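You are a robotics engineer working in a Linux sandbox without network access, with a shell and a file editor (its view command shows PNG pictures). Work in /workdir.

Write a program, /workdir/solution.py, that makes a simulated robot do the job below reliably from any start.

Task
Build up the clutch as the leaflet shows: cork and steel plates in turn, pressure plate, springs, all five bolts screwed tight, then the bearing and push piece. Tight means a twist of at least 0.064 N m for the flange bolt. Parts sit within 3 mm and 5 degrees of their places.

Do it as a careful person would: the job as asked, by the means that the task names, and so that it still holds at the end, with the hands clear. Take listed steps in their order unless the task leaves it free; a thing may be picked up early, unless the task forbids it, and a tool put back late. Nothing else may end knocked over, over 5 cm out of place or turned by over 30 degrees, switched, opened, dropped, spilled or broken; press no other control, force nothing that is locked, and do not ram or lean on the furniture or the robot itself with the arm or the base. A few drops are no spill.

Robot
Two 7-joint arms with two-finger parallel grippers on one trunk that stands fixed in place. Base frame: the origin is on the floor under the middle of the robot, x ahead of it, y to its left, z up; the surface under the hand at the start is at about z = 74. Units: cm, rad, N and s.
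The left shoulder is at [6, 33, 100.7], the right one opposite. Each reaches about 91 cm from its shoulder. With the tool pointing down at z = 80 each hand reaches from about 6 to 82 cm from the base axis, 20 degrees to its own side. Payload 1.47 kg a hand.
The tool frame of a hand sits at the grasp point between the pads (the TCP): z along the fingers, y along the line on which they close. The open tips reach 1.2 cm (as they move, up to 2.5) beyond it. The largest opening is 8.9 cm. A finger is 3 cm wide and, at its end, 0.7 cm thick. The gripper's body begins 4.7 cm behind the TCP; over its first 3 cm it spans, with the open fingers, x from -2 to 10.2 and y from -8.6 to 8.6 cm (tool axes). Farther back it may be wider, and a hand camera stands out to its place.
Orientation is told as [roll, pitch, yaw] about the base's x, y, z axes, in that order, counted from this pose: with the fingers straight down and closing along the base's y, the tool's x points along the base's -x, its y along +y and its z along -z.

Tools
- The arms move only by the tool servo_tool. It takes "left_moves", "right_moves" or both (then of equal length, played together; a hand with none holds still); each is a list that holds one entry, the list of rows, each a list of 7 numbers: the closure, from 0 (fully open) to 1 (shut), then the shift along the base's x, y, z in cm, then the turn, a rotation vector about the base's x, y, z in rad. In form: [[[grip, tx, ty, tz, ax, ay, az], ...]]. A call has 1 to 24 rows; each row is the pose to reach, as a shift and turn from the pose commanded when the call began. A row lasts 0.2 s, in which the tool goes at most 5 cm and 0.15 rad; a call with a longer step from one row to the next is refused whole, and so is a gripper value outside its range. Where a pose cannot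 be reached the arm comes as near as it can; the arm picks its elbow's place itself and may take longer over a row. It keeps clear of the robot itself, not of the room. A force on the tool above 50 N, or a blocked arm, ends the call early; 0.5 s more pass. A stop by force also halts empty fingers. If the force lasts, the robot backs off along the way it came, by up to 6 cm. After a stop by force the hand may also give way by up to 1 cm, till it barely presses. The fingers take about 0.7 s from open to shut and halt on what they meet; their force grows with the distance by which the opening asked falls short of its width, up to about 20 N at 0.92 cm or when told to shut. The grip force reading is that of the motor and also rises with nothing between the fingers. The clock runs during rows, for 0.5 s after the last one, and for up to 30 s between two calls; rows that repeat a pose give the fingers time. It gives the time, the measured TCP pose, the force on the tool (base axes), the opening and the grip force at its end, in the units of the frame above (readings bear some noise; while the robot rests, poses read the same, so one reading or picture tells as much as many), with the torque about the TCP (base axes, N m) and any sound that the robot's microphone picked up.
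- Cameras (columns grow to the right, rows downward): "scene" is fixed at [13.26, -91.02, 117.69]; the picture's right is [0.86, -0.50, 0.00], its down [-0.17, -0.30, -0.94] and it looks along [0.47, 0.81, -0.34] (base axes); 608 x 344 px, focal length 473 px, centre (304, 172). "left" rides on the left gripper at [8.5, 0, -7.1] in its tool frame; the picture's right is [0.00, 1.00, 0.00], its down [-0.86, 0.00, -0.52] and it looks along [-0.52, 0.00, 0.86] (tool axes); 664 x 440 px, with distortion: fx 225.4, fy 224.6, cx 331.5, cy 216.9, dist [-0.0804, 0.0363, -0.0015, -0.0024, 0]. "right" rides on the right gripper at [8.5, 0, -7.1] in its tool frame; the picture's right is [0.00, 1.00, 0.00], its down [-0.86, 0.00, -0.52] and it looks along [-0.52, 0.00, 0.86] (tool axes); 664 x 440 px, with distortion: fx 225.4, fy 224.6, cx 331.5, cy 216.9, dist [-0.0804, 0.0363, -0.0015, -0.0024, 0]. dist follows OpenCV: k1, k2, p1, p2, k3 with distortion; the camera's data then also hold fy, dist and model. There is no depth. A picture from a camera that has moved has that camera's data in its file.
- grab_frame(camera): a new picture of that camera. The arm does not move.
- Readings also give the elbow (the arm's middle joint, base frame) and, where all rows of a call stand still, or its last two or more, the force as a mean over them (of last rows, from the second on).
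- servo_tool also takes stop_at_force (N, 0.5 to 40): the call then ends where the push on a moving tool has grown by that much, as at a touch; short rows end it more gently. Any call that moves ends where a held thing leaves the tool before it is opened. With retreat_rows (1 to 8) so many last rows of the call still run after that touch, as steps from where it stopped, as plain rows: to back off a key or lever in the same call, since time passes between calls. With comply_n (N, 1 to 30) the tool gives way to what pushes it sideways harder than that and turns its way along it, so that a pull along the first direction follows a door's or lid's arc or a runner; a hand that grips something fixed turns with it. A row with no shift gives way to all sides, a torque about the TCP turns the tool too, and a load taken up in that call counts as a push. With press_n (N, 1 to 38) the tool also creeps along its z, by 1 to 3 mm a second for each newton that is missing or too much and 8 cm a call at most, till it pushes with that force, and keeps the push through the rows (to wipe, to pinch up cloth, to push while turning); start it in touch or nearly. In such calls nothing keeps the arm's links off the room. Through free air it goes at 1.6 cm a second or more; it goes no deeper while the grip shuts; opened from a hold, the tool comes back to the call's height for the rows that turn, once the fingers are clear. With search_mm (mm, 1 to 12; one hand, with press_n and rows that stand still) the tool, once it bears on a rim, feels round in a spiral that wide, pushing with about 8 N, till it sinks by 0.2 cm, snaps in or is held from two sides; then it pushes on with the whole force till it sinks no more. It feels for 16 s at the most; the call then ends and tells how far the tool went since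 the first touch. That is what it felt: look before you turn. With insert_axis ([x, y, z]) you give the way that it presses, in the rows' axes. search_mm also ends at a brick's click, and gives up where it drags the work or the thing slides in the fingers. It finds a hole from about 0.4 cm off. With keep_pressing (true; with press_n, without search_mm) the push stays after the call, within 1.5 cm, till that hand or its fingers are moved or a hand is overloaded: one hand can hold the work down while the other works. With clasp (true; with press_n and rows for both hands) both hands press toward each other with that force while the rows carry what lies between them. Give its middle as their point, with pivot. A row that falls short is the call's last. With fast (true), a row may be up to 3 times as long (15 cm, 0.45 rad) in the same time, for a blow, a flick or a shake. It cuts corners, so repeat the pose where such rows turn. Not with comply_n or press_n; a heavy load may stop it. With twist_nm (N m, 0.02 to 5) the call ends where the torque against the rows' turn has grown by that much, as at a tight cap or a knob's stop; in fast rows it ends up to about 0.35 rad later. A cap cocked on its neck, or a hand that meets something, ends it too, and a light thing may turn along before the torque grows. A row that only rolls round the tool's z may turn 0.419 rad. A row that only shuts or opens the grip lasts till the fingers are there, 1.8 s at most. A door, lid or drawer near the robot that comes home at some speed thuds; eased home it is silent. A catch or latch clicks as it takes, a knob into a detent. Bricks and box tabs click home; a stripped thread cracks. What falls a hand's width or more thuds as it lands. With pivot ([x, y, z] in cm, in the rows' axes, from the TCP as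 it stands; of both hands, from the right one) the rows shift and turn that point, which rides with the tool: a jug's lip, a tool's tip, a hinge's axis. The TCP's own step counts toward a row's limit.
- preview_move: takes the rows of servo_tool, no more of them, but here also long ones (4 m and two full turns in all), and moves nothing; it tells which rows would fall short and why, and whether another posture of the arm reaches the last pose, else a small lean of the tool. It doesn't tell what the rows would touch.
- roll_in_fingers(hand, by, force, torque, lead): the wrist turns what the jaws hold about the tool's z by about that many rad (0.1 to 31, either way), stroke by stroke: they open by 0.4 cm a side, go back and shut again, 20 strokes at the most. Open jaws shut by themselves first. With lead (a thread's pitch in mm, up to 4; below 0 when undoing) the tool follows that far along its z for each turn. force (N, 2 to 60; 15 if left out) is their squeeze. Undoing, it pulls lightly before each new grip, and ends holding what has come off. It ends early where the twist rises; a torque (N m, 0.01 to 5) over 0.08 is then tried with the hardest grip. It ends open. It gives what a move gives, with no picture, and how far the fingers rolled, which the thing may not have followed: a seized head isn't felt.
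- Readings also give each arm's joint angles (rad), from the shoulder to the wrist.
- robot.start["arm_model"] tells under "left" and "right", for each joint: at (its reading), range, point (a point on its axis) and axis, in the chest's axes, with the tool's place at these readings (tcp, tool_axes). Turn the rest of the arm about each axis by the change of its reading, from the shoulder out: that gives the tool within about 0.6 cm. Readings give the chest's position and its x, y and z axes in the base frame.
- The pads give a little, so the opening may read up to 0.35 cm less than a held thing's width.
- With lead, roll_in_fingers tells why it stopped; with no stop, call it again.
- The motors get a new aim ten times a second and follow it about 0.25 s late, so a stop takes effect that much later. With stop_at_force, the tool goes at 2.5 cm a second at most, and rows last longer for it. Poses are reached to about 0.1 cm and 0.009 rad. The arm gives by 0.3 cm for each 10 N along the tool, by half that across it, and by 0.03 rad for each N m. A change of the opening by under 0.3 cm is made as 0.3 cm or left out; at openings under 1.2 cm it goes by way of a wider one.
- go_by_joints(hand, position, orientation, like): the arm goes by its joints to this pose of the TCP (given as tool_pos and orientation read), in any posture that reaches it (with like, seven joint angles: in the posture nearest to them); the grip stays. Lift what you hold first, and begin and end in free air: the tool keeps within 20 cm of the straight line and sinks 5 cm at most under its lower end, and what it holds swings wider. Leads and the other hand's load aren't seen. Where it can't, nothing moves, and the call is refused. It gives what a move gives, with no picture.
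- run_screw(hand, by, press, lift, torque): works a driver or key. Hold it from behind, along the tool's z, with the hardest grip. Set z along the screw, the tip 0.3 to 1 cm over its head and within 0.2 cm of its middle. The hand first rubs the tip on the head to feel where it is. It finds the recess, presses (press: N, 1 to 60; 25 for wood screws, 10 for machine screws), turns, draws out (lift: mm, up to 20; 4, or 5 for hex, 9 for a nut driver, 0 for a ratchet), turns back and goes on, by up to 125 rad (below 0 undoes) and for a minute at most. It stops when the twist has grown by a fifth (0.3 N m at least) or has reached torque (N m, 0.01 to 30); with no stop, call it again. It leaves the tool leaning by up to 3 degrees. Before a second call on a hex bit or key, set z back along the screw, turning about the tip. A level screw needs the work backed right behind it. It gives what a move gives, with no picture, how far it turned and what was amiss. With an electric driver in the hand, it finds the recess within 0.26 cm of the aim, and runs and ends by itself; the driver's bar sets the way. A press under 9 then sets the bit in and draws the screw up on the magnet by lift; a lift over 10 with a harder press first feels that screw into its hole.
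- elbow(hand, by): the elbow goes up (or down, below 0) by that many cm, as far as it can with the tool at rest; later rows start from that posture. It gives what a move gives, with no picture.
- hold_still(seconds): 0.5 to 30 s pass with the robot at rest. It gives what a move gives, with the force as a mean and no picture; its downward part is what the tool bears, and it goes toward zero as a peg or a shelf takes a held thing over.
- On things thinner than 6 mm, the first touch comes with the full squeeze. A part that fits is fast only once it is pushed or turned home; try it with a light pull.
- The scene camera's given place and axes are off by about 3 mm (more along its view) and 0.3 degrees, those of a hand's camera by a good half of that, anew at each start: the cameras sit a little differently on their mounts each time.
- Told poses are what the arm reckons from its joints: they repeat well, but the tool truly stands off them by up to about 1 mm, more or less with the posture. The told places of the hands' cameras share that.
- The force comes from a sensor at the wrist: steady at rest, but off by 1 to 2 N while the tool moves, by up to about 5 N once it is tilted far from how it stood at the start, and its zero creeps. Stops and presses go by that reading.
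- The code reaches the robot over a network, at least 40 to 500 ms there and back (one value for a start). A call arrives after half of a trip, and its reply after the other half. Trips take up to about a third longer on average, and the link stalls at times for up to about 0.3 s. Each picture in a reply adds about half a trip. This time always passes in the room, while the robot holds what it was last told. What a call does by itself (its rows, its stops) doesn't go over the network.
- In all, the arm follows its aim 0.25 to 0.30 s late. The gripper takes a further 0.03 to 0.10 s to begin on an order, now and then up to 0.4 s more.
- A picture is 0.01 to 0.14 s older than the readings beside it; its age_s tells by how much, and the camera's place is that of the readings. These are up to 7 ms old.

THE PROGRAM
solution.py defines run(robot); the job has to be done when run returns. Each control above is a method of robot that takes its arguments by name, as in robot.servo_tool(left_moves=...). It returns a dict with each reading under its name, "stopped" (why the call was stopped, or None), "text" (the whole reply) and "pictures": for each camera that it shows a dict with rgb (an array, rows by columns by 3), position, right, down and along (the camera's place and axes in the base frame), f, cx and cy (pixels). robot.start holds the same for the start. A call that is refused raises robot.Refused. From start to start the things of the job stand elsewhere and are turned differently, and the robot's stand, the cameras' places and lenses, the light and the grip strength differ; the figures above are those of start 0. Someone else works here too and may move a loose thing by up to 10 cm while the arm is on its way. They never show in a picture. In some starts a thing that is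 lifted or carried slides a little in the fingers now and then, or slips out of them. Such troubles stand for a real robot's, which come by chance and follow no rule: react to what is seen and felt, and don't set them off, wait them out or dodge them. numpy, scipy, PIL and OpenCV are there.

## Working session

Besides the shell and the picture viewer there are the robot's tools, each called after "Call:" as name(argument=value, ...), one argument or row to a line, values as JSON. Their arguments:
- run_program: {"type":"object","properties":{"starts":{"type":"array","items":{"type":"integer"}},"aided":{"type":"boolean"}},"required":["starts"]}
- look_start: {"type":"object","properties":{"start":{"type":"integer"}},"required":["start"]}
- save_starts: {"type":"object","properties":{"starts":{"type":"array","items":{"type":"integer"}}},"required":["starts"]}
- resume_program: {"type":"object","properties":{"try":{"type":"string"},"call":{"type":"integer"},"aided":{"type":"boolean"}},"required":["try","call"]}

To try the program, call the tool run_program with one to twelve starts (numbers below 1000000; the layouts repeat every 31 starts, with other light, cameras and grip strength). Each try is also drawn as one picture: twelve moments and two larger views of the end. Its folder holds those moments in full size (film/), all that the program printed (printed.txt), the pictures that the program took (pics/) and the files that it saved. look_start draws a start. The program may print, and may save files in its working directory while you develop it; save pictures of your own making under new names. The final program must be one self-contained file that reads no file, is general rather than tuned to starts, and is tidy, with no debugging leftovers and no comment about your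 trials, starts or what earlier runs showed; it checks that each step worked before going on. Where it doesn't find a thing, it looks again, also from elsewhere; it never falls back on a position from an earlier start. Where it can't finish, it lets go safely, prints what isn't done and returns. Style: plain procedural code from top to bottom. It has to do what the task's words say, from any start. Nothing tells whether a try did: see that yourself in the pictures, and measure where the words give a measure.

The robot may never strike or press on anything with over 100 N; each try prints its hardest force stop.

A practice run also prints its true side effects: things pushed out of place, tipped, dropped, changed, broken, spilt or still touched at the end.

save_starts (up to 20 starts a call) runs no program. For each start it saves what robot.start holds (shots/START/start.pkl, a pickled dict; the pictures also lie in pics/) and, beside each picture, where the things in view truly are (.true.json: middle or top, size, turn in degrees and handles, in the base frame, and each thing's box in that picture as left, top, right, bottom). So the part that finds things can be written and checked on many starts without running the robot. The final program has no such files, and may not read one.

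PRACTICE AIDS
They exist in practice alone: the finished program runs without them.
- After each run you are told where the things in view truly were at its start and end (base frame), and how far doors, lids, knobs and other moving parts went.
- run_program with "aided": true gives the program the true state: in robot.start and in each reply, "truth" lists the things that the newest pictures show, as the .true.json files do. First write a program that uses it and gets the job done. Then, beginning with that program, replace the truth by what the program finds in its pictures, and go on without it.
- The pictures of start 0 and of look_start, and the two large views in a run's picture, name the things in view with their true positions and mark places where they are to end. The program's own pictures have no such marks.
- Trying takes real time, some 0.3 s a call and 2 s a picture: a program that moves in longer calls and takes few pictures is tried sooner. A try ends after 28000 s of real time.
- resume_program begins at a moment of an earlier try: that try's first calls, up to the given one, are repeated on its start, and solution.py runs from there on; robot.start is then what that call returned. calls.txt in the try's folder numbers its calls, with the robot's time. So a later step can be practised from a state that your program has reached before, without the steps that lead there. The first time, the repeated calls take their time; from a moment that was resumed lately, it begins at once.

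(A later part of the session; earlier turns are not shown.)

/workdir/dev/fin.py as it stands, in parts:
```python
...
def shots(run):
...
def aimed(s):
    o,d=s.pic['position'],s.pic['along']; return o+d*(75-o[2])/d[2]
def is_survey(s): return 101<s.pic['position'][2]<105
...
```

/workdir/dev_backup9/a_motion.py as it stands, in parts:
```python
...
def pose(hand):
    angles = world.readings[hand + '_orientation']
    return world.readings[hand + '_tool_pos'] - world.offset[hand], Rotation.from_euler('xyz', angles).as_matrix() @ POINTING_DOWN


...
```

```bash
cd /workdir/dev; cat e_job.py
```

```text
# ---------------------------------------------------------------- taking stock

def truth_of(kind, p):  #D
    names = {'cork': 'cork', 'steel': 'steel', 'plate': 'pressure', 'spring': 'spring', 'bolt': 'bolt', 'bearing': 'bearing', 'push piece': 'push'}  #D
    found = [t for t in world.truth or [] if names[kind] in t['name'] and norm(np.array(t['centre']) - p) < 3]  #D
    t = found and min(found, key=lambda t: norm(np.array(t['centre']) - p))  #D
    return 'TRUTH %s yaw %d tilt %d' % (np.round(np.array(t['centre']) - p, 2).tolist(), t['yaw'], t['tilt']) if t else ''  #D
def tell(what, part):  #D
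    log(what, part.kind, part.centre, 'tilt %d yaw %d fit %.2f pic %d' % (np.degrees(np.arccos(min(part.axis[2], 1))), np.degrees(part.yaw), part.fit, world.count), truth_of(part.kind, part.centre))  #D
def survey_views(middle):
    """Pictures from above the bench; their places vary from round to round."""
    views, shift = [], 3.5 * polar(2.4 * world.surveys) * (world.surveys > 0)
    world.surveys += 1
    for hand in sorted(SIDE, key=lambda hand: -norm(pose(hand)[0] - PARKED[hand][0])):
        for x, y, facing in ((-24, 36, -1.5), (-14, 40, 0), (-2, 40, 0), (9, 40, 0), (9, 13, 0), (-2, 13, 0), (-14, 13, 0), (-24, 14, -1.5)):
            for yaw, inward in product((0, .6, -.6, 1.2), (0, .25)):
                R = turn_z(PI + (facing + yaw) * SIDE[hand]) @ turn([0, .547 + .2 * (x > 0), 0]) @ POINTING_DOWN
                p = np.array([middle[0] + x * (1 - inward), middle[1] * .6 + y * SIDE[hand], 103]) + shift - R @ CAMERA_AT
                if posture(hand, p, R) is not None:
                    travel(hand, p, R, 2.8)
                    views.append(look(hand))
                    break
    return views


def map_bench(views):
    flat = find_flat(views)
    rings = [part for part in flat if part.kind in RINGS]
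    places = rings + [rack for rack in world.racks if all(norm(level(rack.centre - ring.centre)) > 4 for ring in rings)]
    racks = [find_rack(views_of(views, level(place.centre) + WOOD_TOP * UP, 3), place, flat) for place in places]
    world.racks = [rack for rack in racks if rack]
    map_ground(views, flat)
    world.parts = flat


def missing(kind):
    """Whether fewer loose parts of a kind are known for sure than the job still needs."""
    return sum(part.kind == kind and (part.fit > .7 or tries(part.centre) < 2) for part in world.parts) < world.to_fit.count(kind)


def search_plate(kind):
    """The loose small part of a kind that lies on the fitted pressure plate, as a list of one or none."""
    middle = level(world.basket.centre) + UP * PLATE_TOP
    hand = nearest_hand(middle + 8 * UP)
    views = look_round(hand, viewpoints(hand, middle + polar(2.4 * world.surveys, 2))[1])
    found = [part.rivals[kind] for part in (find_small(views, obstacles(), points_round(middle)) if views else []) if kind in part.rivals]
    seats = np.vstack([posts(), middle])
    for part in found: tell(' on plate', part)  #D
    loose = [part for part in found if part.fit > .5 and on_basket(part) and (part.axis[2] < .9 or norm(level(seats - part.centre)).min() > .6)]
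    return sorted(loose, key=lambda part: part.fit)[-1:]


def survey(views=None):
    """Looks over the whole bench and lists the loose parts anew."""
    views = views or survey_views(world.basket.centre)
    map_bench(views)
    for kind in filter(missing, REPEATS):
        fallen = find_fallen(views, kind, world.parts)
        if fallen: tell(' fallen', fallen)  #D
        world.parts += [fallen] if fallen else []
    small = find_small(views, obstacles(), map_points(BENCH))
    small = [part for part in small if part.fit > .5 + .1 * max(abs(part.centre[1] - world.basket.centre[1]) - 50, 0)]
    world.parts = sort_out(world.parts + small, weed=True)
    if 'plate' not in world.to_fit and missing(world.to_fit[0]) and (world.dropped or world.surveys % 3 == 0):
        world.parts = sort_out(world.parts + search_plate(world.to_fit[0]), weed=True)
    world.stale = False
    log('SURVEY', 'pic', world.count, *['%s%s' % (part.kind[:3], np.round(part.centre[:2]).astype(int).tolist()) for part in world.parts], 'MISSING', [k for k in set(world.to_fit) if missing(k)])  #D


def get_bearings():
    """Finds the basket, calibrates both hand cameras on its posts and takes stock."""
    first = [make_view(hand, world.robot.start['pictures'][hand], pose(hand), gap(hand)) for hand in SIDE if not world.surveys]
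    basket = world.basket or (find_basket(first) if first else None)
    for hand in SIDE:
        if not go_by_joints(hand, PARKED[hand][0] + 2 * UP, PARKED[hand][1]):
            park(hand)
    views = survey_views(basket.centre if basket else STRAIGHT_AHEAD)
    world.basket = find_basket(views)
    if not world.basket:
        raise Setback('the clutch basket is not to be seen')
    map_bench(views)
    centres = {}
    for hand in ('right', 'left'):
        near = views_of([view for view in views if view.hand == hand], posts().mean(0), 2)
        if not calibrate(hand, look_round(hand, viewpoints(hand, posts().mean(0))[1]) + near):
            world.tried_at.append((None, world.basket.centre))
            raise Setback('the posts are not to be made out')
        centres[hand] = world.basket.centre.copy()
    world.basket.centre = (centres['left'] + centres['right']) / 2
    world.offset = {hand: centre - world.basket.centre for hand, centre in centres.items()}
    for view in views:
        aim(view, world.correction[view.hand])
    survey(views)
    return True


def forget(part):
    world.parts = [other for other in world.parts if other is not part]


def inspect(part, hand):
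    """Looks closely at a small part and at what lies round it. Returns the part as it is now, and the pictures."""
    cost, spots = viewpoints(hand, part.centre, part)
    if cost > 2.6:
        other_cost, other_spots = viewpoints(OTHER[hand], part.centre, part)
        if other_cost < cost - .5:
            hand, spots = OTHER[hand], other_spots
    views = look_round(hand, spots)
    if not views:
        raise Setback(f'the {part.kind} cannot be seen closely')
    world.parts = [other for other in world.parts if other.kind not in SMALL or norm(other.centre - part.centre) > 3]
    found = find_small(views, obstacles(), points_round(part.centre))
    world.parts = sort_out(world.parts + [other for other in found if other.fit > .55])
    alike = [other for other in world.parts if other.kind == part.kind and norm(other.centre - part.centre) < 3]
    seen = min(alike, key=lambda other: norm(other.centre - part.centre), default=None)
    if not seen or seen.fit < max([.72] + [rival.fit + .12 for rival in seen.rivals.values() if rival is not seen]):
        world.tried_at[-1] = (part.kind, part.centre)
    if not seen:
        log('   not found; saw', [(o.kind, o.centre.round(1).tolist(), round(o.fit, 2)) for o in found], 'pic', world.count)  #D
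        raise Setback(f'the {part.kind} is not where it was')
    return seen, views


def look_again(hand, part, views):
    """Refines a part's place with one more picture; it must still be there."""
    views.append(look(hand))
    before = part.centre
    if part.kind in SMALL:
        others = obstacles(part)
        fit_small(views, part, others)
        bundles, spacing = rays_round(views[-1:], part, others)
        shape = SHAPES[part.kind][:-1] if socketed(part) else SHAPES[part.kind]
        common, area = overlap(bundles, spacing, shape, part.centre, part.axis)
        there = part.fit > .45 and (area < 1 or common > .35)
        log('   last view', area, common)  #D
    else:
        there = fit_flat(views[-1:], part, [other for other in obstacles(part) if not on_basket(part, 13) or other.kind in SMALL]).fit > .6
    tell(' hover', part)  #D
    if not there or norm(part.centre - before) > 1.5:
        raise Setback(f'the {part.kind} has moved')


# ---------------------------------------------------------------- handling

def lower(hand, p, R, step=.2, force=3):
    """Goes gently to a pose; returns how far short of it a touch stopped the hand."""
    stopped = move(hand, p, R, step=step, stop_at_force=force)['stopped']
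    check_hold(hand)
    return float(norm(pose(hand)[0] - p)) if stopped else 0.


def let_go(hand, by=.8):
    held, world.held[hand] = world.held[hand], None
    move(hand, opening=max(gap(hand) + by, 1.6), rest=1)
    return held


def approach(part, seat):
    """Looks at a part and hovers over it, ready to grip. Returns the part as it is now, and the plan if there is one."""
    views, plan = [], plan_grip(part, seat)
    if part.kind in SMALL:
        part, views = inspect(part, plan[0] if plan else 'left' if part.centre[1] > 0 else 'right')
        tell(' seen', part)  #D
        plan = plan_grip(part, seat)
    for looks in range(4):
        if not plan:
            break
        hand, grip, _ = plan
        hover = grip.p + UP * (1.3 + max(np.vstack(hulls(part))[:, 2].max() - grip.p[2] + tip_reach(grip.width), 0) + 1.5 * norm(grip.R[:2, 2]))
        if looks and views[-1].hand == hand and norm(pose(hand)[0] - hover) < 1.2 and angle_between(pose(hand)[1], grip.R) < .3:
            break
        travel(hand, hover, grip.R, grip.opening)
        if looks < 3:
            look_again(hand, part, views)
            plan = plan_grip(part, seat)
    return part, plan


def take(part, hand, grip):
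    """Goes down, grips a part and lifts it."""
    log(' grip', hand, grip.use, 'lean %.2f cost %.1f open %.1f rise %.2f' % (np.arccos(-grip.R[2, 2]), grip.cost, grip.opening, grip.rise), grip.p)  #D
    world.failed_grips.append((grip.p, grip.R))
    ring = part.kind in RINGS
    near = grip.p - grip.R[:, 2] * ring
    move(hand, level(near) + UP * max(pose(hand)[0][2] - .8, grip.p[2] + 1), grip.R, grip.opening)
    settle(hand, level(near) + UP * pose(hand)[0][2], grip.R, .07)
    if ring and norm(grip.R[:2, 2]) > .3:
        lower(hand, near, grip.R, .3)
    flush = ring and grip.rise > .15
    short = lower(hand, grip.p - .4 * UP * flush, grip.R, .3 - .15 * flush) - .4 * flush
    p, R = pose(hand)
    if short < .3:
        move(hand, opening=0, **(dict(press_n=5, rest=5) if flush else {}))
    log(' shut', 'short', short, 'gap', gap(hand), 'of', grip.width, pose(hand)[0] - grip.p, world.readings[hand + '_contact_force'])  #D
    least, most = (.4, grip.width + .45) if grip.use == 'rough' else (1, 2.25) if ring else grip.width + np.array([-.25, .25])
    if short >= .3 or not least < gap(hand) < most:
        move(hand, opening=grip.opening)
        move(hand, pose(hand)[0] + 3 * UP)
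        raise Setback(f'the grip on the {part.kind} failed')
    forget(part)
    world.held[hand] = hold_of(part, grip, p, R)
    world.held[hand].width = gap(hand)
    move(hand, p + 3.5 * UP, R, step=.7)
    check_hold(hand)
    world.failed_grips.pop()


def drag(part):
    """Brings a small part that lies toward more room: by pressing on its top or by pushing it. False if neither can be done."""
    if part.kind not in SMALL or (part.kind != 'bearing' and abs(part.axis[2]) > .9):
        return False
    push = plan_drag(part, True) if tries(part.centre) % 6 > 2 else None
    plan = push or plan_drag(part, False)
    if plan:
        hand, p, R, way = plan
        log(' drag', 'push' if push else 'top', hand, p, 'lean %.2f' % np.arccos(-R[2, 2]), way)  #D
        travel(hand, p + 2.5 * UP, R, 0)
        settle(hand, p + UP * (2 if push else 1), R, .1)
        if not push:
            lower(hand, p - .4 * UP, R, .15, 2.5)
            move(hand, pose(hand)[0] + way, R, step=.25, press_n=2, insert_axis=[0, 0, -1])
        elif lower(hand, p - .2 * UP, R) < .6:
            move(hand, pose(hand)[0] + .12 * UP)
            lower(hand, pose(hand)[0] + way, R, .4, 8)
        log('  dragged', pose(hand)[0] - p)  #D
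        part.centre = part.centre + level(pose(hand)[0] - p) * (1 if push else .6)
        move(hand, pose(hand)[0] + 3.5 * UP, step=1.)
    return bool(plan)


def pick(part, seat):
    """Takes a part up, or else a neighbour that leaves no room for that. Returns the hand and what it is to do next."""
    for _ in range(4):
        world.tried_at.append((None, part.centre))
        part, plan = approach(part, seat)
        near = [other for other in world.parts if other.kind in SMALL and 0 < norm(other.centre - part.centre) < 9]
        stuck = tries(part.centre) % 4 == 3 if plan else tries(part.centre) % 3 or not near
        if stuck and drag(part):
            continue
        if plan:
            take(part, *plan[:2])
            world.tried_at.pop()
            return plan[0], plan[2]
        if not near:
            break
        part, seat = min(near, key=lambda other: tries(other.centre) + norm(other.centre - part.centre) / 9), None
    raise Setback(f'there is no room to grip the {part.kind}')


def match_held(view, part):
    """Fits a small part that is held by its top to its silhouette; it may have slid or swung between the pads."""
    (p, R), start, axis = view.tool, part.centre, part.axis
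    tips = tip_reach(world.held[view.hand].width)
    lever = (p + R[:, 2] * (tips - .3) - start) @ axis
    if part.kind == 'spring':
        shade = np.zeros_like(view.free)
        paint_hull(view, shade, corners((-1.5, .6, -1.2, 1.2, -2, tips)) @ R.T + p)
        view = Record(**{**vars(view), 'free': view.free * (1 - shade)})
    bundles, spacing = rays_round([view], part, obstacles())

    def prior(centres, axes):
        return np.hstack([(centres + lever * axes - start - lever * axis) @ R * [3, 15, 10], (axes - axis) @ R * [3, 30, 3]])

    part.fit = 0.
    if len(bundles[0].rays) >= 150:
        swings = np.array([turn(R[:, 1] * angle) @ axis for angle in (0, -.3, .3, -.6, .6)])
        _, part.centre, axis_found, part.fit, _ = match_silhouettes(bundles, spacing, SHAPES[part.kind], start, swings, prior)
        set_attitude(part, turn_onto(axis, axis_found) @ attitude(part))


def measure_hold(view):
    """Corrects, from a picture of the hand's camera, how its part sits in the fingers. False if that is not made out."""
    held, (p, R) = world.held[view.hand], view.tool
    part = as_held(held, p, R)
    tell('  expected', part)  #D
    if held.kind in SMALL:
        match_held(view, part)
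    else:
        fit_flat([view], part)
    tell('  measured', part)  #D
    centre, axes = R.T @ (part.centre - p), R.T @ attitude(part)
    trusted = part.fit > .62
    if held.kind == 'bolt':
        centre[0] -= np.clip((centre[0] - held.centre[0]) / 2, -.1, .1)
    elif held.kind in SMALL:
        # The grip tells the place of these better than a picture does, unless they have plainly moved.
        foot = min(low for _, low, _ in SHAPES[held.kind])
        trusted = part.fit > .75 and norm(centre - held.centre + foot * (axes - held.axes)[:, 2]) > .5
        log('   moved', trusted)  #D
    if trusted:
        held.centre, held.axes = centre, axes
    return trusted


def pass_over(giver):
    """Hands a part that is held by its side to the other hand, which takes it by its top."""
< truncated lines 299-336 >
...rt = as_held(let_go(hand, 1.4), *pose(hand))
    part.centre[2] += BENCH - lowest(SHAPES[part.kind], part.centre, part.axis)
    part.rivals = {part.kind: part}
    move(hand, pose(hand)[0] + 4 * UP, step=1.5)
    world.parts.append(part)
    log(' set down', part.kind, part.centre, part.axis)  #D


def empty_hands():
    for hand in SIDE:
        if world.held[hand] and gap(hand) < world.held[hand].width * .55:
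            world.held[hand] = None
        if world.held[hand]:
            move(hand, pose(hand)[0] + 3 * UP, step=1.5)
            set_down(hand)


# ---------------------------------------------------------------- putting parts in

def seat_offset(view, part):
    """Where this picture shows the basket, against where it is thought to be."""
    view.free = view.free * (1 - painted(view, [part] + [other for other in world.fitted if other.kind == 'bolt'], .1))
    numbers, places = sight_posts(view, .3)
    shift = np.median(places - posts()[numbers], 0) if len(numbers) > 1 else np.zeros(3)
    log('  posts', numbers, shift)  #D
    return shift * (norm(shift) < .25)


def poke(hand, p, R, start, force):
    """Lowers the tool straight down from a height toward p; returns where a touch or the end of the way finds it."""
    if pose(hand)[0][2] < start - .1:
        move(hand, level(pose(hand)[0]) + UP * start)
    settle(hand, level(p) + UP * start, R, .04)
    lower(hand, p, R, .15, force)
    return pose(hand)[0]


def feel_in(hand, p, R, entry):
    """Lowers a part to p. While it stops at the height where it would enter, tries the likeliest place not yet tried."""
    held, play = world.held[hand], 2.5 if world.held[hand].kind == 'plate' else 1
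    if held.kind == 'bolt':
        rim = poke(hand, p + .36 * R[:, 1] - .3 * UP, R, entry + .7, 2.5)[2]
        log('  rim', rim - entry)  #D
        if rim < entry - .3:
            rim = max(rim, poke(hand, p - .36 * R[:, 1] - .3 * UP, R, entry + .7, 2.5)[2])
        if rim > entry + .6:
            return False
        sight = R @ (held.centre + [0, 0, 1.1] - CAMERA_AT)
        p, entry = level(p + sight / sight[2] * (rim - entry)) + UP * (rim - .6), rim
    offsets = play * np.dstack([*np.mgrid[-.5:.51:.02, -.5:.51:.02], np.zeros((51, 51))])
    odds = (1 + ((offsets @ R[:, :2] / [.17, .13] / play) ** 2).sum(2)) ** -2.5
    for _ in range(12):
        offset = offsets[np.unravel_index(cv2.GaussianBlur(odds, (0, 0), 2.5).argmax(), odds.shape)]
        reached = poke(hand, p + offset, R, entry + .45, 6)
        log('  feel', (reached - p) @ R[:, :2], 'depth', entry - reached[2], world.readings[hand + '_contact_force'])  #D
        if reached[2] < entry - min(.6, .42 * (entry - p[2])):
            return True
        if held.kind == 'bolt' and reached[2] > entry + .15:
            p, entry = p + UP * (reached[2] - entry), reached[2]
        odds *= np.where(norm(offsets - level(reached - p)) < .09 * play, .03, 1) * np.where(norm(offsets - offset) < .06 * play, .4, 1)
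    return False


def thread_on(hand, p, R, entry):
    """Lowers a spring over its post and into the plate's cup, feeling round where it is stopped."""
    poke(hand, p, R, entry + .6, 8)
    for _ in range(2):
        log('  thread', (pose(hand)[0] - p) @ R[:, :2], 'depth', entry - pose(hand)[0][2], 'of', entry - p[2])  #D
        if pose(hand)[0][2] > p[2] + .25:
            move(hand, rest=4, press_n=5, search_mm=3, insert_axis=[0, 0, -1])
            check_hold(hand)
    return entry - pose(hand)[0][2] > min(2.1, entry - p[2] - .3) and norm(level(pose(hand)[0] - p)) < .75


def aim_at(hand, seat, firmly):
    """The pose in which to let the held part go, the tool's height at its entry, and a place above that."""
    held = world.held[hand]
    found = seat_pose(hand, held, seat, joints(hand)[6] * (held.kind != 'bolt' or firmly), 3 if firmly else .15)
    if not found:
        raise Setback(f'the {held.kind} is held askew')
    p, R = found
    entry = ENTRY[held.kind] - (R @ held.centre)[2]
    return p, R, entry, level(p) + UP * (max(entry, p[2]) + (3 if held.kind in RINGS else 1.3))


def seat_part(hand, seat):
    """Brings the held part over its seat, puts it in and lets go."""
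    held = world.held[hand]
    for _ in range(1 if held.kind == 'spring' else 3):
        R = aim_at(hand, seat, False)[1]
        place = showing_place(hand, R) if held.kind in SMALL else None
        if place is not None:
            travel(hand, place, R)
        measure_hold(look(hand))
        p, R, entry, hover = aim_at(hand, seat, held.kind in SMALL)
        travel(hand, hover, R)
        view = look(hand)
        if held.kind not in SMALL and not measure_hold(view):
            move(hand, hover + 4 * UP - 4 * R[:, 0], R)
            measure_hold(look(hand))
        p, R, entry, hover = aim_at(hand, seat, True)
        p = p + seat_offset(view, as_held(held, *view.tool))
        if angle_between(pose(hand)[1], R) > .25 or norm(pose(hand)[0] - hover) > 2:
            travel(hand, hover, R)
        log(' seat', hand, p, 'entry', entry, 'lean %.2f q7 %.1f' % (np.arccos(-R[2, 2]), joints(hand)[6]))  #D
        if p[2] > entry - .15 or held.kind in RINGS:
            settle(hand, p + UP, R)
            done = lower(hand, p - .15 * UP * (held.kind in RINGS), R, .15, 2.5) < .9
            log('  lowered', pose(hand)[0] - p)  #D
        else:
            done = (thread_on if held.kind == 'spring' else feel_in)(hand, p, R, entry)
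        if done:
            let_go(hand, .7)
            world.placed = True
        move(hand, level(pose(hand)[0]) + UP * max(pose(hand)[0][2] + 3.5 * done, hover[2]), step=1.2)
        if done:
            return
    raise Setback(f'the {held.kind} does not go in')


def nearest_hand(p):
    """The hand that is closest to a place over the basket, of those that reach it pointing down."""
    return min(SIDE, key=lambda hand: norm(pose(hand)[0] - p) + 99 * (not reaches(hand, p, straight_down(hand, p), 4)))


def look_into_basket():
    middle = world.basket.centre + 6.5 * UP
    hand = nearest_hand(middle + 8 * UP)
    R = straight_down(hand, middle) @ turn([0, .3, 0])
    travel(hand, middle - R @ (17 * CAMERA_LOOKS + CAMERA_AT), R, WIDEST)
    return look(hand)


def work_down(ring, turned):
    """Turns and centres a ring that hangs on the basket's rim with both finger tips, so that it drops."""
    p = level(ring.centre) + UP * (WALL_TOP - .7 + tip_reach(WIDEST))
    hand = nearest_hand(p)
    R = turn_z(turned) @ straight_down(hand, p)
    travel(hand, p + 2.5 * UP, R, WIDEST)
    settle(hand, p + 1.8 * UP, R)
    lower(hand, p, R, .15, 2.5)
    p, shift = pose(hand)[0], level(world.basket.centre - ring.centre)
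    angle = wrap(world.basket.yaw - ring.yaw, 2 * PI / REPEATS[ring.kind]) * (2.2 if ring.kind == 'cork' else 1)
    steps = [(p + min(2 * s, 1) * shift, turn_z(s * angle) @ R) for s in np.linspace(0, 1, 11)[1:]]
    steps += [(p + shift + polar(1.5 * s, .1), turn_z(angle + .15 * np.sin(s)) @ R) for s in np.linspace(0, 2 * PI, 13)[1:]]
    follow(hand, steps, press_n=2)
    move(hand, level(pose(hand)[0]) + UP * (p[2] + 2.5), step=1.)


def ring_seated(kind):
    """Whether a ring of this kind lies on top of the stack; one that hangs on the rim is helped down."""
    for turned in (0, 1.1, -1.1, .5):
        view = look_into_basket()
        ring = fit_flat([view], thing(kind, level(world.basket.centre) + UP * (ENTRY[kind] - .3)))
        tell(' rim', ring)  #D
        if ring.fit < .66 or ring.centre[2] < 79.8:
            wall = circle(5.3, 48, 79.5 - .25 * (sum(other in RINGS for other in world.to_fit) - 1)) + level(world.basket.centre)
            brown = np.mean(sample(cv2.add(view.share['wood'], view.share['red']), project(view, wall)) > 100)
            log('  brown', brown)  #D
            return (brown > .25) == (kind == 'cork')
        if norm(level(ring.centre - world.basket.centre)) > .9 or (kind == 'cork' and turned < 0):
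            return False
        work_down(ring, turned)
    raise Setback(f'the {kind} plate hangs on the rim')


def feel_top(kind, seat):
    """Touches a seat from above with shut fingers. Returns the hand, and how much higher than a fitted part it is met."""
    p = level(seat) + UP * (TOP[kind] + tip_reach(0))
    hand = nearest_hand(p)
    R = straight_down(hand, p)
    travel(hand, p + UP * (4.5 if kind == 'plate' else 2.2), R, 0)
    settle(hand, level(p) + UP * pose(hand)[0][2], R, .1)
    lower(hand, p - .6 * UP, R, .25, 2.5)
    log('  top', kind, pose(hand)[0] - p)  #D
    return hand, pose(hand)[0][2] - p[2]


def tighten(hand, seat, high):
    """Screws the bolt in a post's bore further in; True once the twist has risen to that of a tight bolt."""
    p = level(seat) + UP * (TOP['bolt'] + high - .78 + tip_reach(1.2))
    R = straight_down(hand, p)
    move(hand, p + 1.6 * UP, R, 2.4, rest=2)
    settle(hand, p + 1.2 * UP, R)
    stopped = lower(hand, p, R) > .3 or call('roll_in_fingers', hand=hand, by=31, lead=1., torque=.1)['stopped']
    log('  rolled', [l[:200] for l in world.readings['text'].split('\n') if 'roll' in l], pose(hand)[0] - p, gap(hand))  #D
    world.closure[hand] = closure_for(gap(hand))
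    move(hand, pose(hand)[0] + 3 * UP, step=1.5)
    return 'twist' in str(stopped)


def seated(kind, seat):
    """Whether a part is home in its seat. One that is nearly there is helped in, and a bolt is screwed tight."""
    if kind in RINGS:
        home, world.placed = ring_seated(kind), False
        return home
    tight = kind != 'bolt'
    for _ in range(7 if kind == 'bolt' else 4):
        hand, high = feel_top(kind, seat)
        if high > .27 and kind != 'bolt':
            move(hand, rest=4, press_n=5, search_mm=3, insert_axis=[0, 0, -1])
        move(hand, pose(hand)[0] + 2.5 * UP, step=1.5)
        if high < -.36 or (high < .27 and tight) or (kind == 'bolt' and high > 1.1):
            break
        if kind == 'bolt':
            tight = tighten(hand, seat, high)
    world.placed = kind == 'bolt' and -.36 < high < 1.1
    if not (-.36 < high < .27 and tight):
        return False
    if kind == 'spring':
        view = look(hand)
        coils = level(seat) + np.r_[circle(.7, 12, 82.3), circle(.7, 12, 81.7)]
        log('  blue', sample(view.share['blue'], project(view, coils)).mean() / 255)  #D
        return sample(view.share['blue'], project(view, coils)).mean() > 80
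    return True


# ---------------------------------------------------------------- the job

def lying_on(ring):
    """A small part that would be lifted with a ring or the plate, or None."""
    inner, outer = (0, 5.8) if ring.kind == 'plate' else (4.5, 6.05)
    for part in world.parts:
        if part.kind in SMALL and (part.fit > .7 or tries(part.centre) < 2):
            points = (np.vstack([*hulls(part), part.centre]) - ring.centre) @ attitude(ring)
            if ((norm(points[:, :2]) > inner) & (norm(points[:, :2]) < outer) & (points[:, 2] > 0)).any():
                return part


def choose(kind):
    """The loose part of a kind that is in the way on the basket, or else promises the least trouble; or None."""
    def trouble(part):
        if kind in SMALL:
            awkward = 1 - abs(part.axis[2]) - 2 * on_basket(part)
        else:
            awkward = bool(lying_on(part)) - 9 * on_basket(part, 12.5)
        return tries(part.centre) + norm(part.centre - world.basket.centre) / 100 + (1 - part.fit) * 4 + awkward
    return min((part for part in world.parts if part.kind == kind), key=trouble, default=None)


def attempt(kind, seat):
    """One go at a step; True once the part is found to be home."""
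    empty_hands()
    if world.stale:
        survey()
    if not world.placed and missing(kind) and seated(kind, seat):
        return True
    if not world.placed:
        part = choose(kind)
        if not part:
            raise Setback(f'no {kind} is to be seen')
        log('TRY', kind, part.centre, tries(part.centre))  #D
        in_the_way = lying_on(part) if kind not in SMALL else None
        hand, purpose = pick(in_the_way or part, None if in_the_way else seat)
        if purpose == 'rest':
            set_down(hand)
            return False
        seat_part(pass_over(hand) if purpose == 'pass' else hand, seat)
    if not seated(kind, seat):
        raise Setback(f'the {kind} is not in its seat')
    return True


def persist(step, *arguments, times=25):
    """Repeats a step till it has worked; after a setback the bench is looked over anew."""
    for _ in range(times):
        if step is not withdraw and (world.readings['time'] > LIMIT or CRASHES[0] > 3): return False  #D
        try:
            if step(*arguments):
                return True
        except (Setback, world.robot.Refused, ValueError, IndexError, cv2.error) as setback:
            print('Setback:', setback)
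            log('SETBACK', setback)  #D
            world.stale = True
        except Exception:  #D
            import traceback; log('CRASH', traceback.format_exc()); world.stale = True; CRASHES[0] += 1  #D
    return False


def withdraw():
    empty_hands()
    for hand in SIDE:
        park(hand)
    return True


def run(robot):
    vars(world).update(
        robot=robot, readings=dict(robot.start), arms=robot.start['arm_model'], chest=np.array(robot.start['chest position']),
        closure=dict.fromkeys(SIDE, 0.), held=dict.fromkeys(SIDE), correction=dict.fromkeys(SIDE, np.zeros(6)),
        mat_colour=dict.fromkeys(SIDE, (-.32, -.12, 80)), offset=dict.fromkeys(SIDE, np.zeros(3)), basket=None, ground=None,
        mat=False, free_mat=None, bench=None, seat_terrain=None, boards=[], racks=[],
        parts=[], fitted=[], failed_grips=[], tried_at=[], surveys=0, stale=True, placed=False, dropped=False,
        to_fit=['cork', 'steel'] * 3 + ['cork', 'plate'] + ['spring'] * 5 + ['bolt'] * 5 + ['bearing', 'push piece'])
    world.meta, world.count, world.truth = [], 0, None  #D
    if persist(get_bearings, times=4):
        while world.to_fit:
            kind = world.to_fit[0]
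            seat = posts()[5 - world.to_fit.count(kind)] if kind in ('spring', 'bolt') else world.basket.centre
            log('== STEP', 20 - len(world.to_fit), kind)  #D
            open('state_%d.pkl' % (20 - len(world.to_fit)), 'wb').write(zlib.compress(pickle.dumps({'at': world.readings['time'], **{k: v for k, v in vars(world).items() if k not in ('robot', 'readings', 'meta', 'count', 'results', 'candidates')}})))  #D
            if not persist(attempt, kind, seat):
                break
            if kind not in RINGS:
                world.fitted.append(thing(kind, level(seat) + UP * (82.75 if kind == 'bolt' else SEATED[kind]), yaw=world.basket.yaw))
            world.to_fit.pop(0)
            world.placed = world.dropped = False
            world.stale |= kind == 'plate'
    persist(withdraw, times=3)
    print('Not done: ' + ', '.join(world.to_fit) if world.to_fit else 'The clutch is built up.')
```

View /workdir/runs/032_start121/film.png

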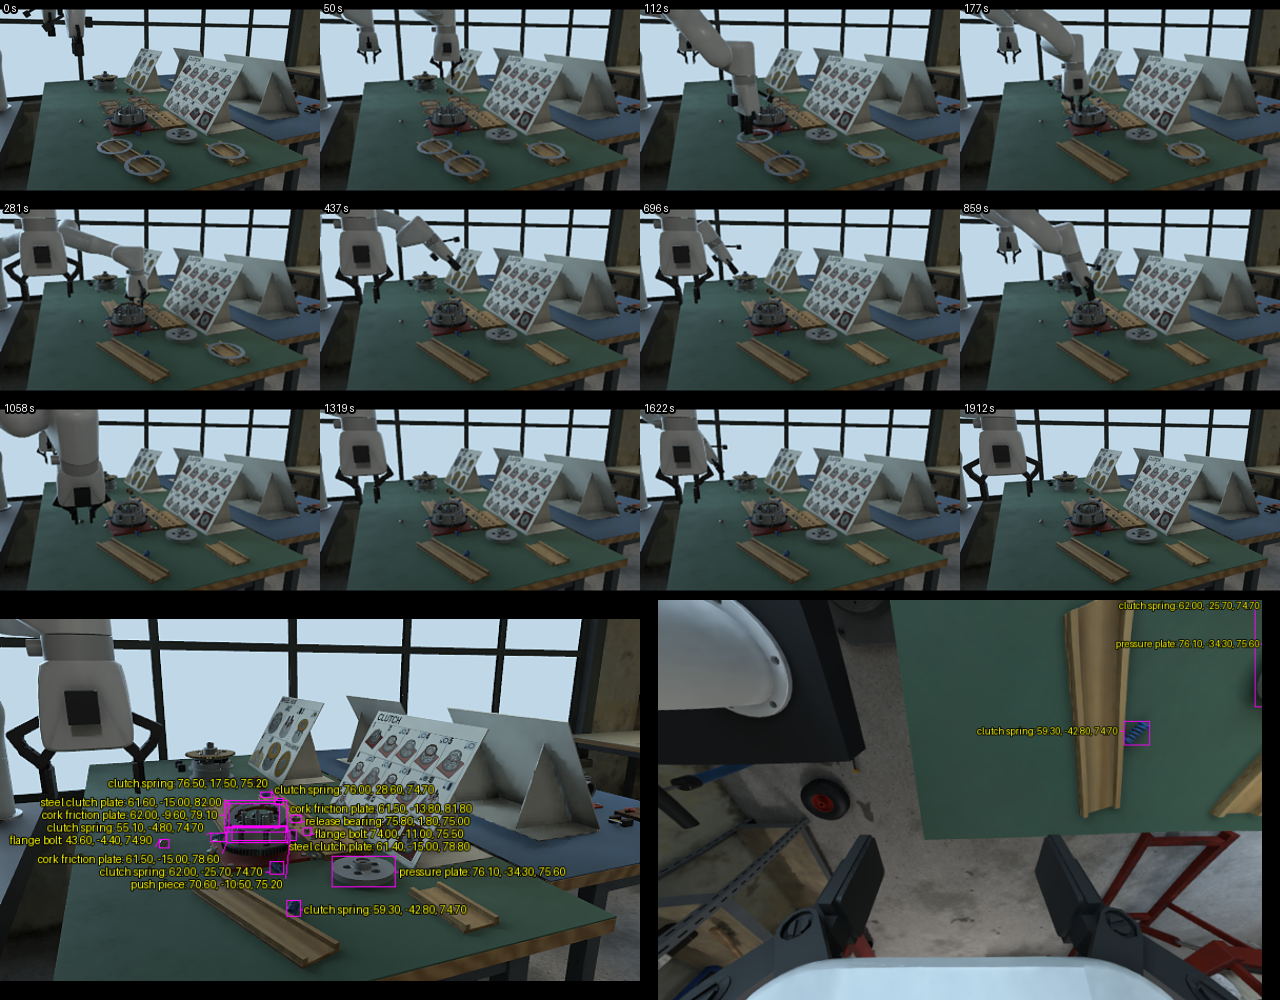

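```bash
cd /workdir/dev; export OMP_NUM_THREADS=1; cat > /tmp/t1.py <<'E'
import sys; sys.path.insert(0,'/workdir/dev')
from fin import *
S=shots('032_start121')
for s in S:
    if s.time<480: print(s.n,s.call,s.time,s.hand,'SURV' if is_survey(s) else '',s.pose[0].round(1),aimed(s).round(0))
E
python /tmp/t1.py | grep -v SURV; grep -n "slipped" a_motion.py; sed -n '/^def check_hold/,/^def /p' a_motion.py; sed -n '/^def find_fallen/,/^def /p' c_find.py; sed -n '/^def fit_flat/,/^def /p' c_find.py
```

```text
49 41 51.2 right  [ 61.1 -16.1  89.6] [ 60. -21.  75.]
51 43 55.0 right  [ 61.  -14.1  89.4] [ 59. -10.  75.]
57 47 63.1 left  [ 61.3 -14.1  89.5] [ 70. -18.  75.]
59 49 66.9 left  [ 59.6 -13.3  89.2] [ 59. -13.  75.]
62 51 81.8 left  [60.4 23.7 79.5] [62. 24. 75.]
68 56 87.5 left  [60.5 23.6 81.1] [61. 24. 75.]
70 58 90.7 left  [59.9 -9.9 86.1] [ 57. -11.  75.]
79 65 102.8 right  [ 59.9 -15.8  87.6] [ 60. -16.  75.]
82 67 105.9 right  [ 49.8 -30.1  79.5] [ 51. -30.  75.]
89 73 112.3 right  [ 49.7 -30.2  81. ] [ 50. -30.  75.]
91 75 114.8 right  [ 60.  -10.3  86.2] [ 58. -11.  75.]
99 82 122.7 right  [ 59.9 -15.8  87.6] [ 60. -16.  75.]
105 87 131.6 left  [71.  19.8 79.5] [71. 18. 75.]
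111 92 140.2 left  [70.9 19.8 80.7] [71. 19. 75.]
114 94 143.7 left  [60.2 -9.9 86.2] [63. -9. 75.]
116 96 145.0 left  [63.6 -8.9 89.9] [69. -8. 75.]
129 107 160.0 right  [ 59.9 -15.8  87.6] [ 60. -16.  75.]
131 109 162.6 right  [ 54.5 -45.5  79.5] [ 56. -45.  75.]
140 117 170.6 right  [ 54.6 -45.5  81.1] [ 55. -45.  75.]
142 119 174.0 right  [ 56.4 -15.2  86.1] [ 56. -18.  75.]
149 125 182.2 right  [ 60.  -15.7  87.7] [ 60. -16.  75.]
151 127 185.4 right  [56.8  6.1 79.7] [58.  7. 75.]
159 134 196.0 right  [56.9  6.2 81. ] [57.  7. 75.]
209 178 269.8 right  [ 59.9 -15.9  87.6] [ 60. -16.  75.]
212 181 277.0 left  [71.   3.9 79.4] [71.  2. 75.]
218 186 285.5 left  [70.8  3.9 80.5] [71.  3. 75.]
220 188 288.1 left  [ 55.9 -14.6  86. ] [ 56. -12.  75.]
231 198 301.8 right  [ 59.9 -15.7  87.7] [ 60. -16.  75.]
233 200 304.7 right  [ 82.7 -46.4  79.7] [ 85. -46.  75.]
238 205 310.6 right  [ 82.9 -46.3  80.9] [ 85. -46.  75.]
241 207 315.2 right  [ 56.4 -15.9  86.6] [ 56. -15.  75.]
250 216 326.4 right  [ 59.9 -15.7  87.7] [ 60. -16.  75.]
252 218 327.6 right  [ 59.9 -15.8  87.7] [ 60. -16.  75.]
300 262 396.7 right  [ 59.9 -15.8  87.6] [ 60. -16.  75.]
347 306 463.7 right  [ 59.9 -15.7  87.6] [ 60. -16.  75.]
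def find_fallen(views, kind, known):
    """A ring or the plate that lies anyhow, on other things or on the basket, or None."""
    centres, axes = resting_poses(kind, heights(fixtures() + known))
    x = unit(np.cross([0, 1, 0], axes))
    spokes = x[..., None, :] * circle(1, 24)[:, :1] + np.cross(axes, x)[..., None, :] * circle(1, 24)[:, 1:2]
    total, count = np.zeros(centres.shape[:2]), np.zeros(centres.shape[:2]) + 12
    for view in views:
        near = norm(centres - view.origin) < 1.5 * (view.origin[2] - BENCH)
        inner, wall, outer = (project(view, centres[near, None] + radius * spokes[near]) for radius in (4., 5.3, 6.5))
        contrast = [norm(sample(view.rgb, wall) - sample(view.rgb, side)) for side in ((outer,) if kind == 'plate' else (inner, outer))]
        colour = sample(view.share['grey'], wall) + (kind == 'cork') * sample(view.share['wood'], wall)
        seen = sample(view.free * (1 - painted(view, known)), wall)
        total[near] += (seen * colour / 255 * np.minimum(np.min(contrast, 0) / 25 + .2, 1)).sum(1)
        count[near] += sample(view.free, wall).sum(1)
    seeds = peaks(total / count * (centres[..., 2] < POST_TOP + 3), centres, .2, 1.6, 8)
    seeds = [thing(kind, p, axes[tuple(k // 2 for k in cell_of(p))]) for _, p in seeds] + [thing(kind, world.basket.centre + UP * 6.7)]
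    found = [fit_flat(views_of(views, seed.centre, 3), seed) for seed in seeds]
    found = [part for part in found if part.fit > .6 and all(norm(part.centre - other.centre) > 1.5 for other in known)]
    return max(found, key=lambda part: part.fit, default=None)


# ---------------------------------------------------------------- heights over the bench

def find_rack(views, ring, flat):
def fit_flat(views, part, others=()):
    """Moves a ring or the plate onto the edges that the pictures show; its fit is the share of them found."""
    masks = [view.free * (1 - painted(view, others, .15)) for view in views]
    search_flat(views, masks, part, .8)
    for reach in (4, 3, 2, 1.5):
        if reach > 2:
            search_flat(views, masks, part, .2)
        centre, R = part.centre, attitude(part)
        edges = [(view, *trace_edges(view, mask, part.kind, centre, R, reach)) for view, mask in zip(views, masks)]
        if sum(len(edge[4]) for edge in edges) < 40:
            part.fit = 0.
            return part
        weight = np.concatenate([edge[4] for edge in edges])

        def distances(x):
            return np.concatenate([((project(view, points @ (turn(x[3:]) @ R).T + centre + x[:3]) - pixels) * across).sum(1)
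                                   for view, points, pixels, across, _ in edges])

        x = least_squares(lambda x: np.r_[weight * distances(x), x[:3], 8 * x[3:]], np.zeros(6), loss='cauchy',
                          f_scale=reach / 4, x_scale=[1, 1, 1, .2, .2, .2], max_nfev=12).x
        part.centre = centre + x[:3]
        set_attitude(part, turn(x[3:]) @ R)
        part.fit = float(np.mean((abs(distances(x)) < .8) & (weight > .3)))
    return part


def views_of(views, point, most, screens=()):
```

```bash
cd /workdir/dev; export OMP_NUM_THREADS=1; cat > /tmp/t2.py <<'E'
import sys; sys.path.insert(0,'/workdir/dev')
from fin import *
S=shots('032_start121')
ns=[149,209,220,231,250,300]
ims=[cv2.imread(s.file) for s in S if s.n in ns]
g=np.vstack([np.hstack(ims[i:i+2]) for i in (0,2,4)])
cv2.imwrite('/workdir/view/a.png',g)
E
python /tmp/t2.py; sed -n '/^def resting_poses/,/^def /p' c_find.py;  sed -n '/^def search_flat/,/^def /p' c_find.py; sed -n '/^def trace_edges/,/^def /p' c_find.py; grep -n "slip" *.py | grep -v x_resume | cut -c1-200 | head; sed -n 130,150p ../runs/032_start121/calls.txt | cut -c1-200
```

```text
def resting_poses(kind, terrain):
    """For a grid of places on the bench, the middle and the axis that a flat thing would have if it came to rest there."""
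    axes = np.vstack([UP, *(circle(np.sin(tilt), 16, np.cos(tilt)) for tilt in (.07, .14, .22, .31, .41, .52, .64, .78))])
    underside = np.r_[circle(5.7, 32, -.5), circle(3.4, 16, -1.6)] if kind == 'plate' else circle(5.3, 48, SHAPES[kind][0][1])
    padded, (rows, columns) = np.pad(terrain, 30, mode='edge'), terrain.shape
    levels = []
    for axis in axes:
        points = underside @ turn_onto(UP, axis).T
        cells = np.round(points[:, :2] / CELL).astype(int) + 30
        levels.append(np.max([padded[i:i + rows:2, j:j + columns:2] - np.float32(z) for (i, j), z in zip(cells, points[:, 2])], 0))
    return map_points(0)[::2, ::2] + UP * np.min(levels, 0)[..., None], axes[np.argmin(levels, 0)]


def find_fallen(views, kind, known):
def search_flat(views, masks, part, reach):
    """Shifts and turns a flat thing to where it roughly fits."""
    centres = part.centre + np.dstack([*np.mgrid[-1:1:15j, -1:1:15j], np.zeros((15, 15))]).reshape(-1, 3) * reach
    part.centre = centres[strongest(views, masks, part.kind, centres, attitude(part))]
    yaws = part.yaw + np.arange(-15, 15) / 15 * PI / REPEATS[part.kind]
    part.yaw = yaws[strongest(views, masks, part.kind, part.centre, turn_onto(UP, part.axis) @ [turn_z(yaw) for yaw in yaws])]


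def set_attitude(part, R):
def trace_edges(view, mask, kind, centre, R, reach):
    """The picture's edges near those of a flat thing: model points, pixels, directions across, and weights."""
    points, outward, facing_height = outline(kind)
    facing = (unit(view.origin - points @ R.T - centre) * (outward @ R.T)).sum(1) > 0
    points[facing, 2] = facing_height[facing]
    points, outward = points[np.isfinite(points[:, 2])], outward[np.isfinite(points[:, 2])]
    pixels = project(view, points @ R.T + centre)
    along = unit(project(view, (points + .02 * np.cross(UP, outward)) @ R.T + centre) - pixels)
    across = along[:, ::-1] * [1, -1]
    steps = np.arange(-reach - 2, reach + 2.01, .25)
    line = pixels[:, None] + steps[:, None] * across[:, None]
    profile = sum(sample(view.rgb, line + k * along[:, None]) for k in (-.8, 0, .8)) / 3
    slope = 4 * norm(gaussian_filter1d(profile, 2.4, axis=1, order=1))
    crest = (slope >= np.roll(slope, 1, 1)) & (slope > np.roll(slope, -1, 1)) & (abs(steps) <= reach)
    score = crest * np.sqrt(slope) * np.exp(-.5 * (steps / reach) ** 2)
    best = score.argmax(1).clip(1, len(steps) - 2)
    before, at, after = (slope[np.arange(len(best)), best + k] for k in (-1, 0, 1))
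    offset = steps[best] + .25 * np.clip(.5 * (before - after) / np.minimum(before - 2 * at + after, -1e-6), -1, 1)
    seen = sample(mask, line).min(1) > .5
    weight = np.minimum(at / 6, 1) * (score.max(1) > 0)
    return points[seen], (pixels + offset[:, None] * across)[seen], across[seen], weight[seen]


def strongest(views, masks, kind, centres, turns):
d_plan.py:45:        raise Setback(f'the {held.kind} slipped out')
p1.py:31:        raise Setback(f'the {held.kind} slipped out')
130 189.1 s servo_tool
131 191.7 s servo_tool
132 194.3 s servo_tool
133 195.9 s servo_tool
134 196.0 s grab_frame
135 197.2 s servo_tool
136 199.4 s servo_tool
137 202.6 s servo_tool
138 202.7 s grab_frame
139 205.4 s servo_tool
140 205.4 s grab_frame
141 207.7 s servo_tool
142 207.8 s grab_frame
143 210.2 s servo_tool
144 210.3 s grab_frame
145 213.0 s servo_tool
146 213.1 s grab_frame
147 214.9 s servo_tool
148 216.8 s go_by_joints
149 217.8 s servo_tool
150 217.9 s grab_frame
```

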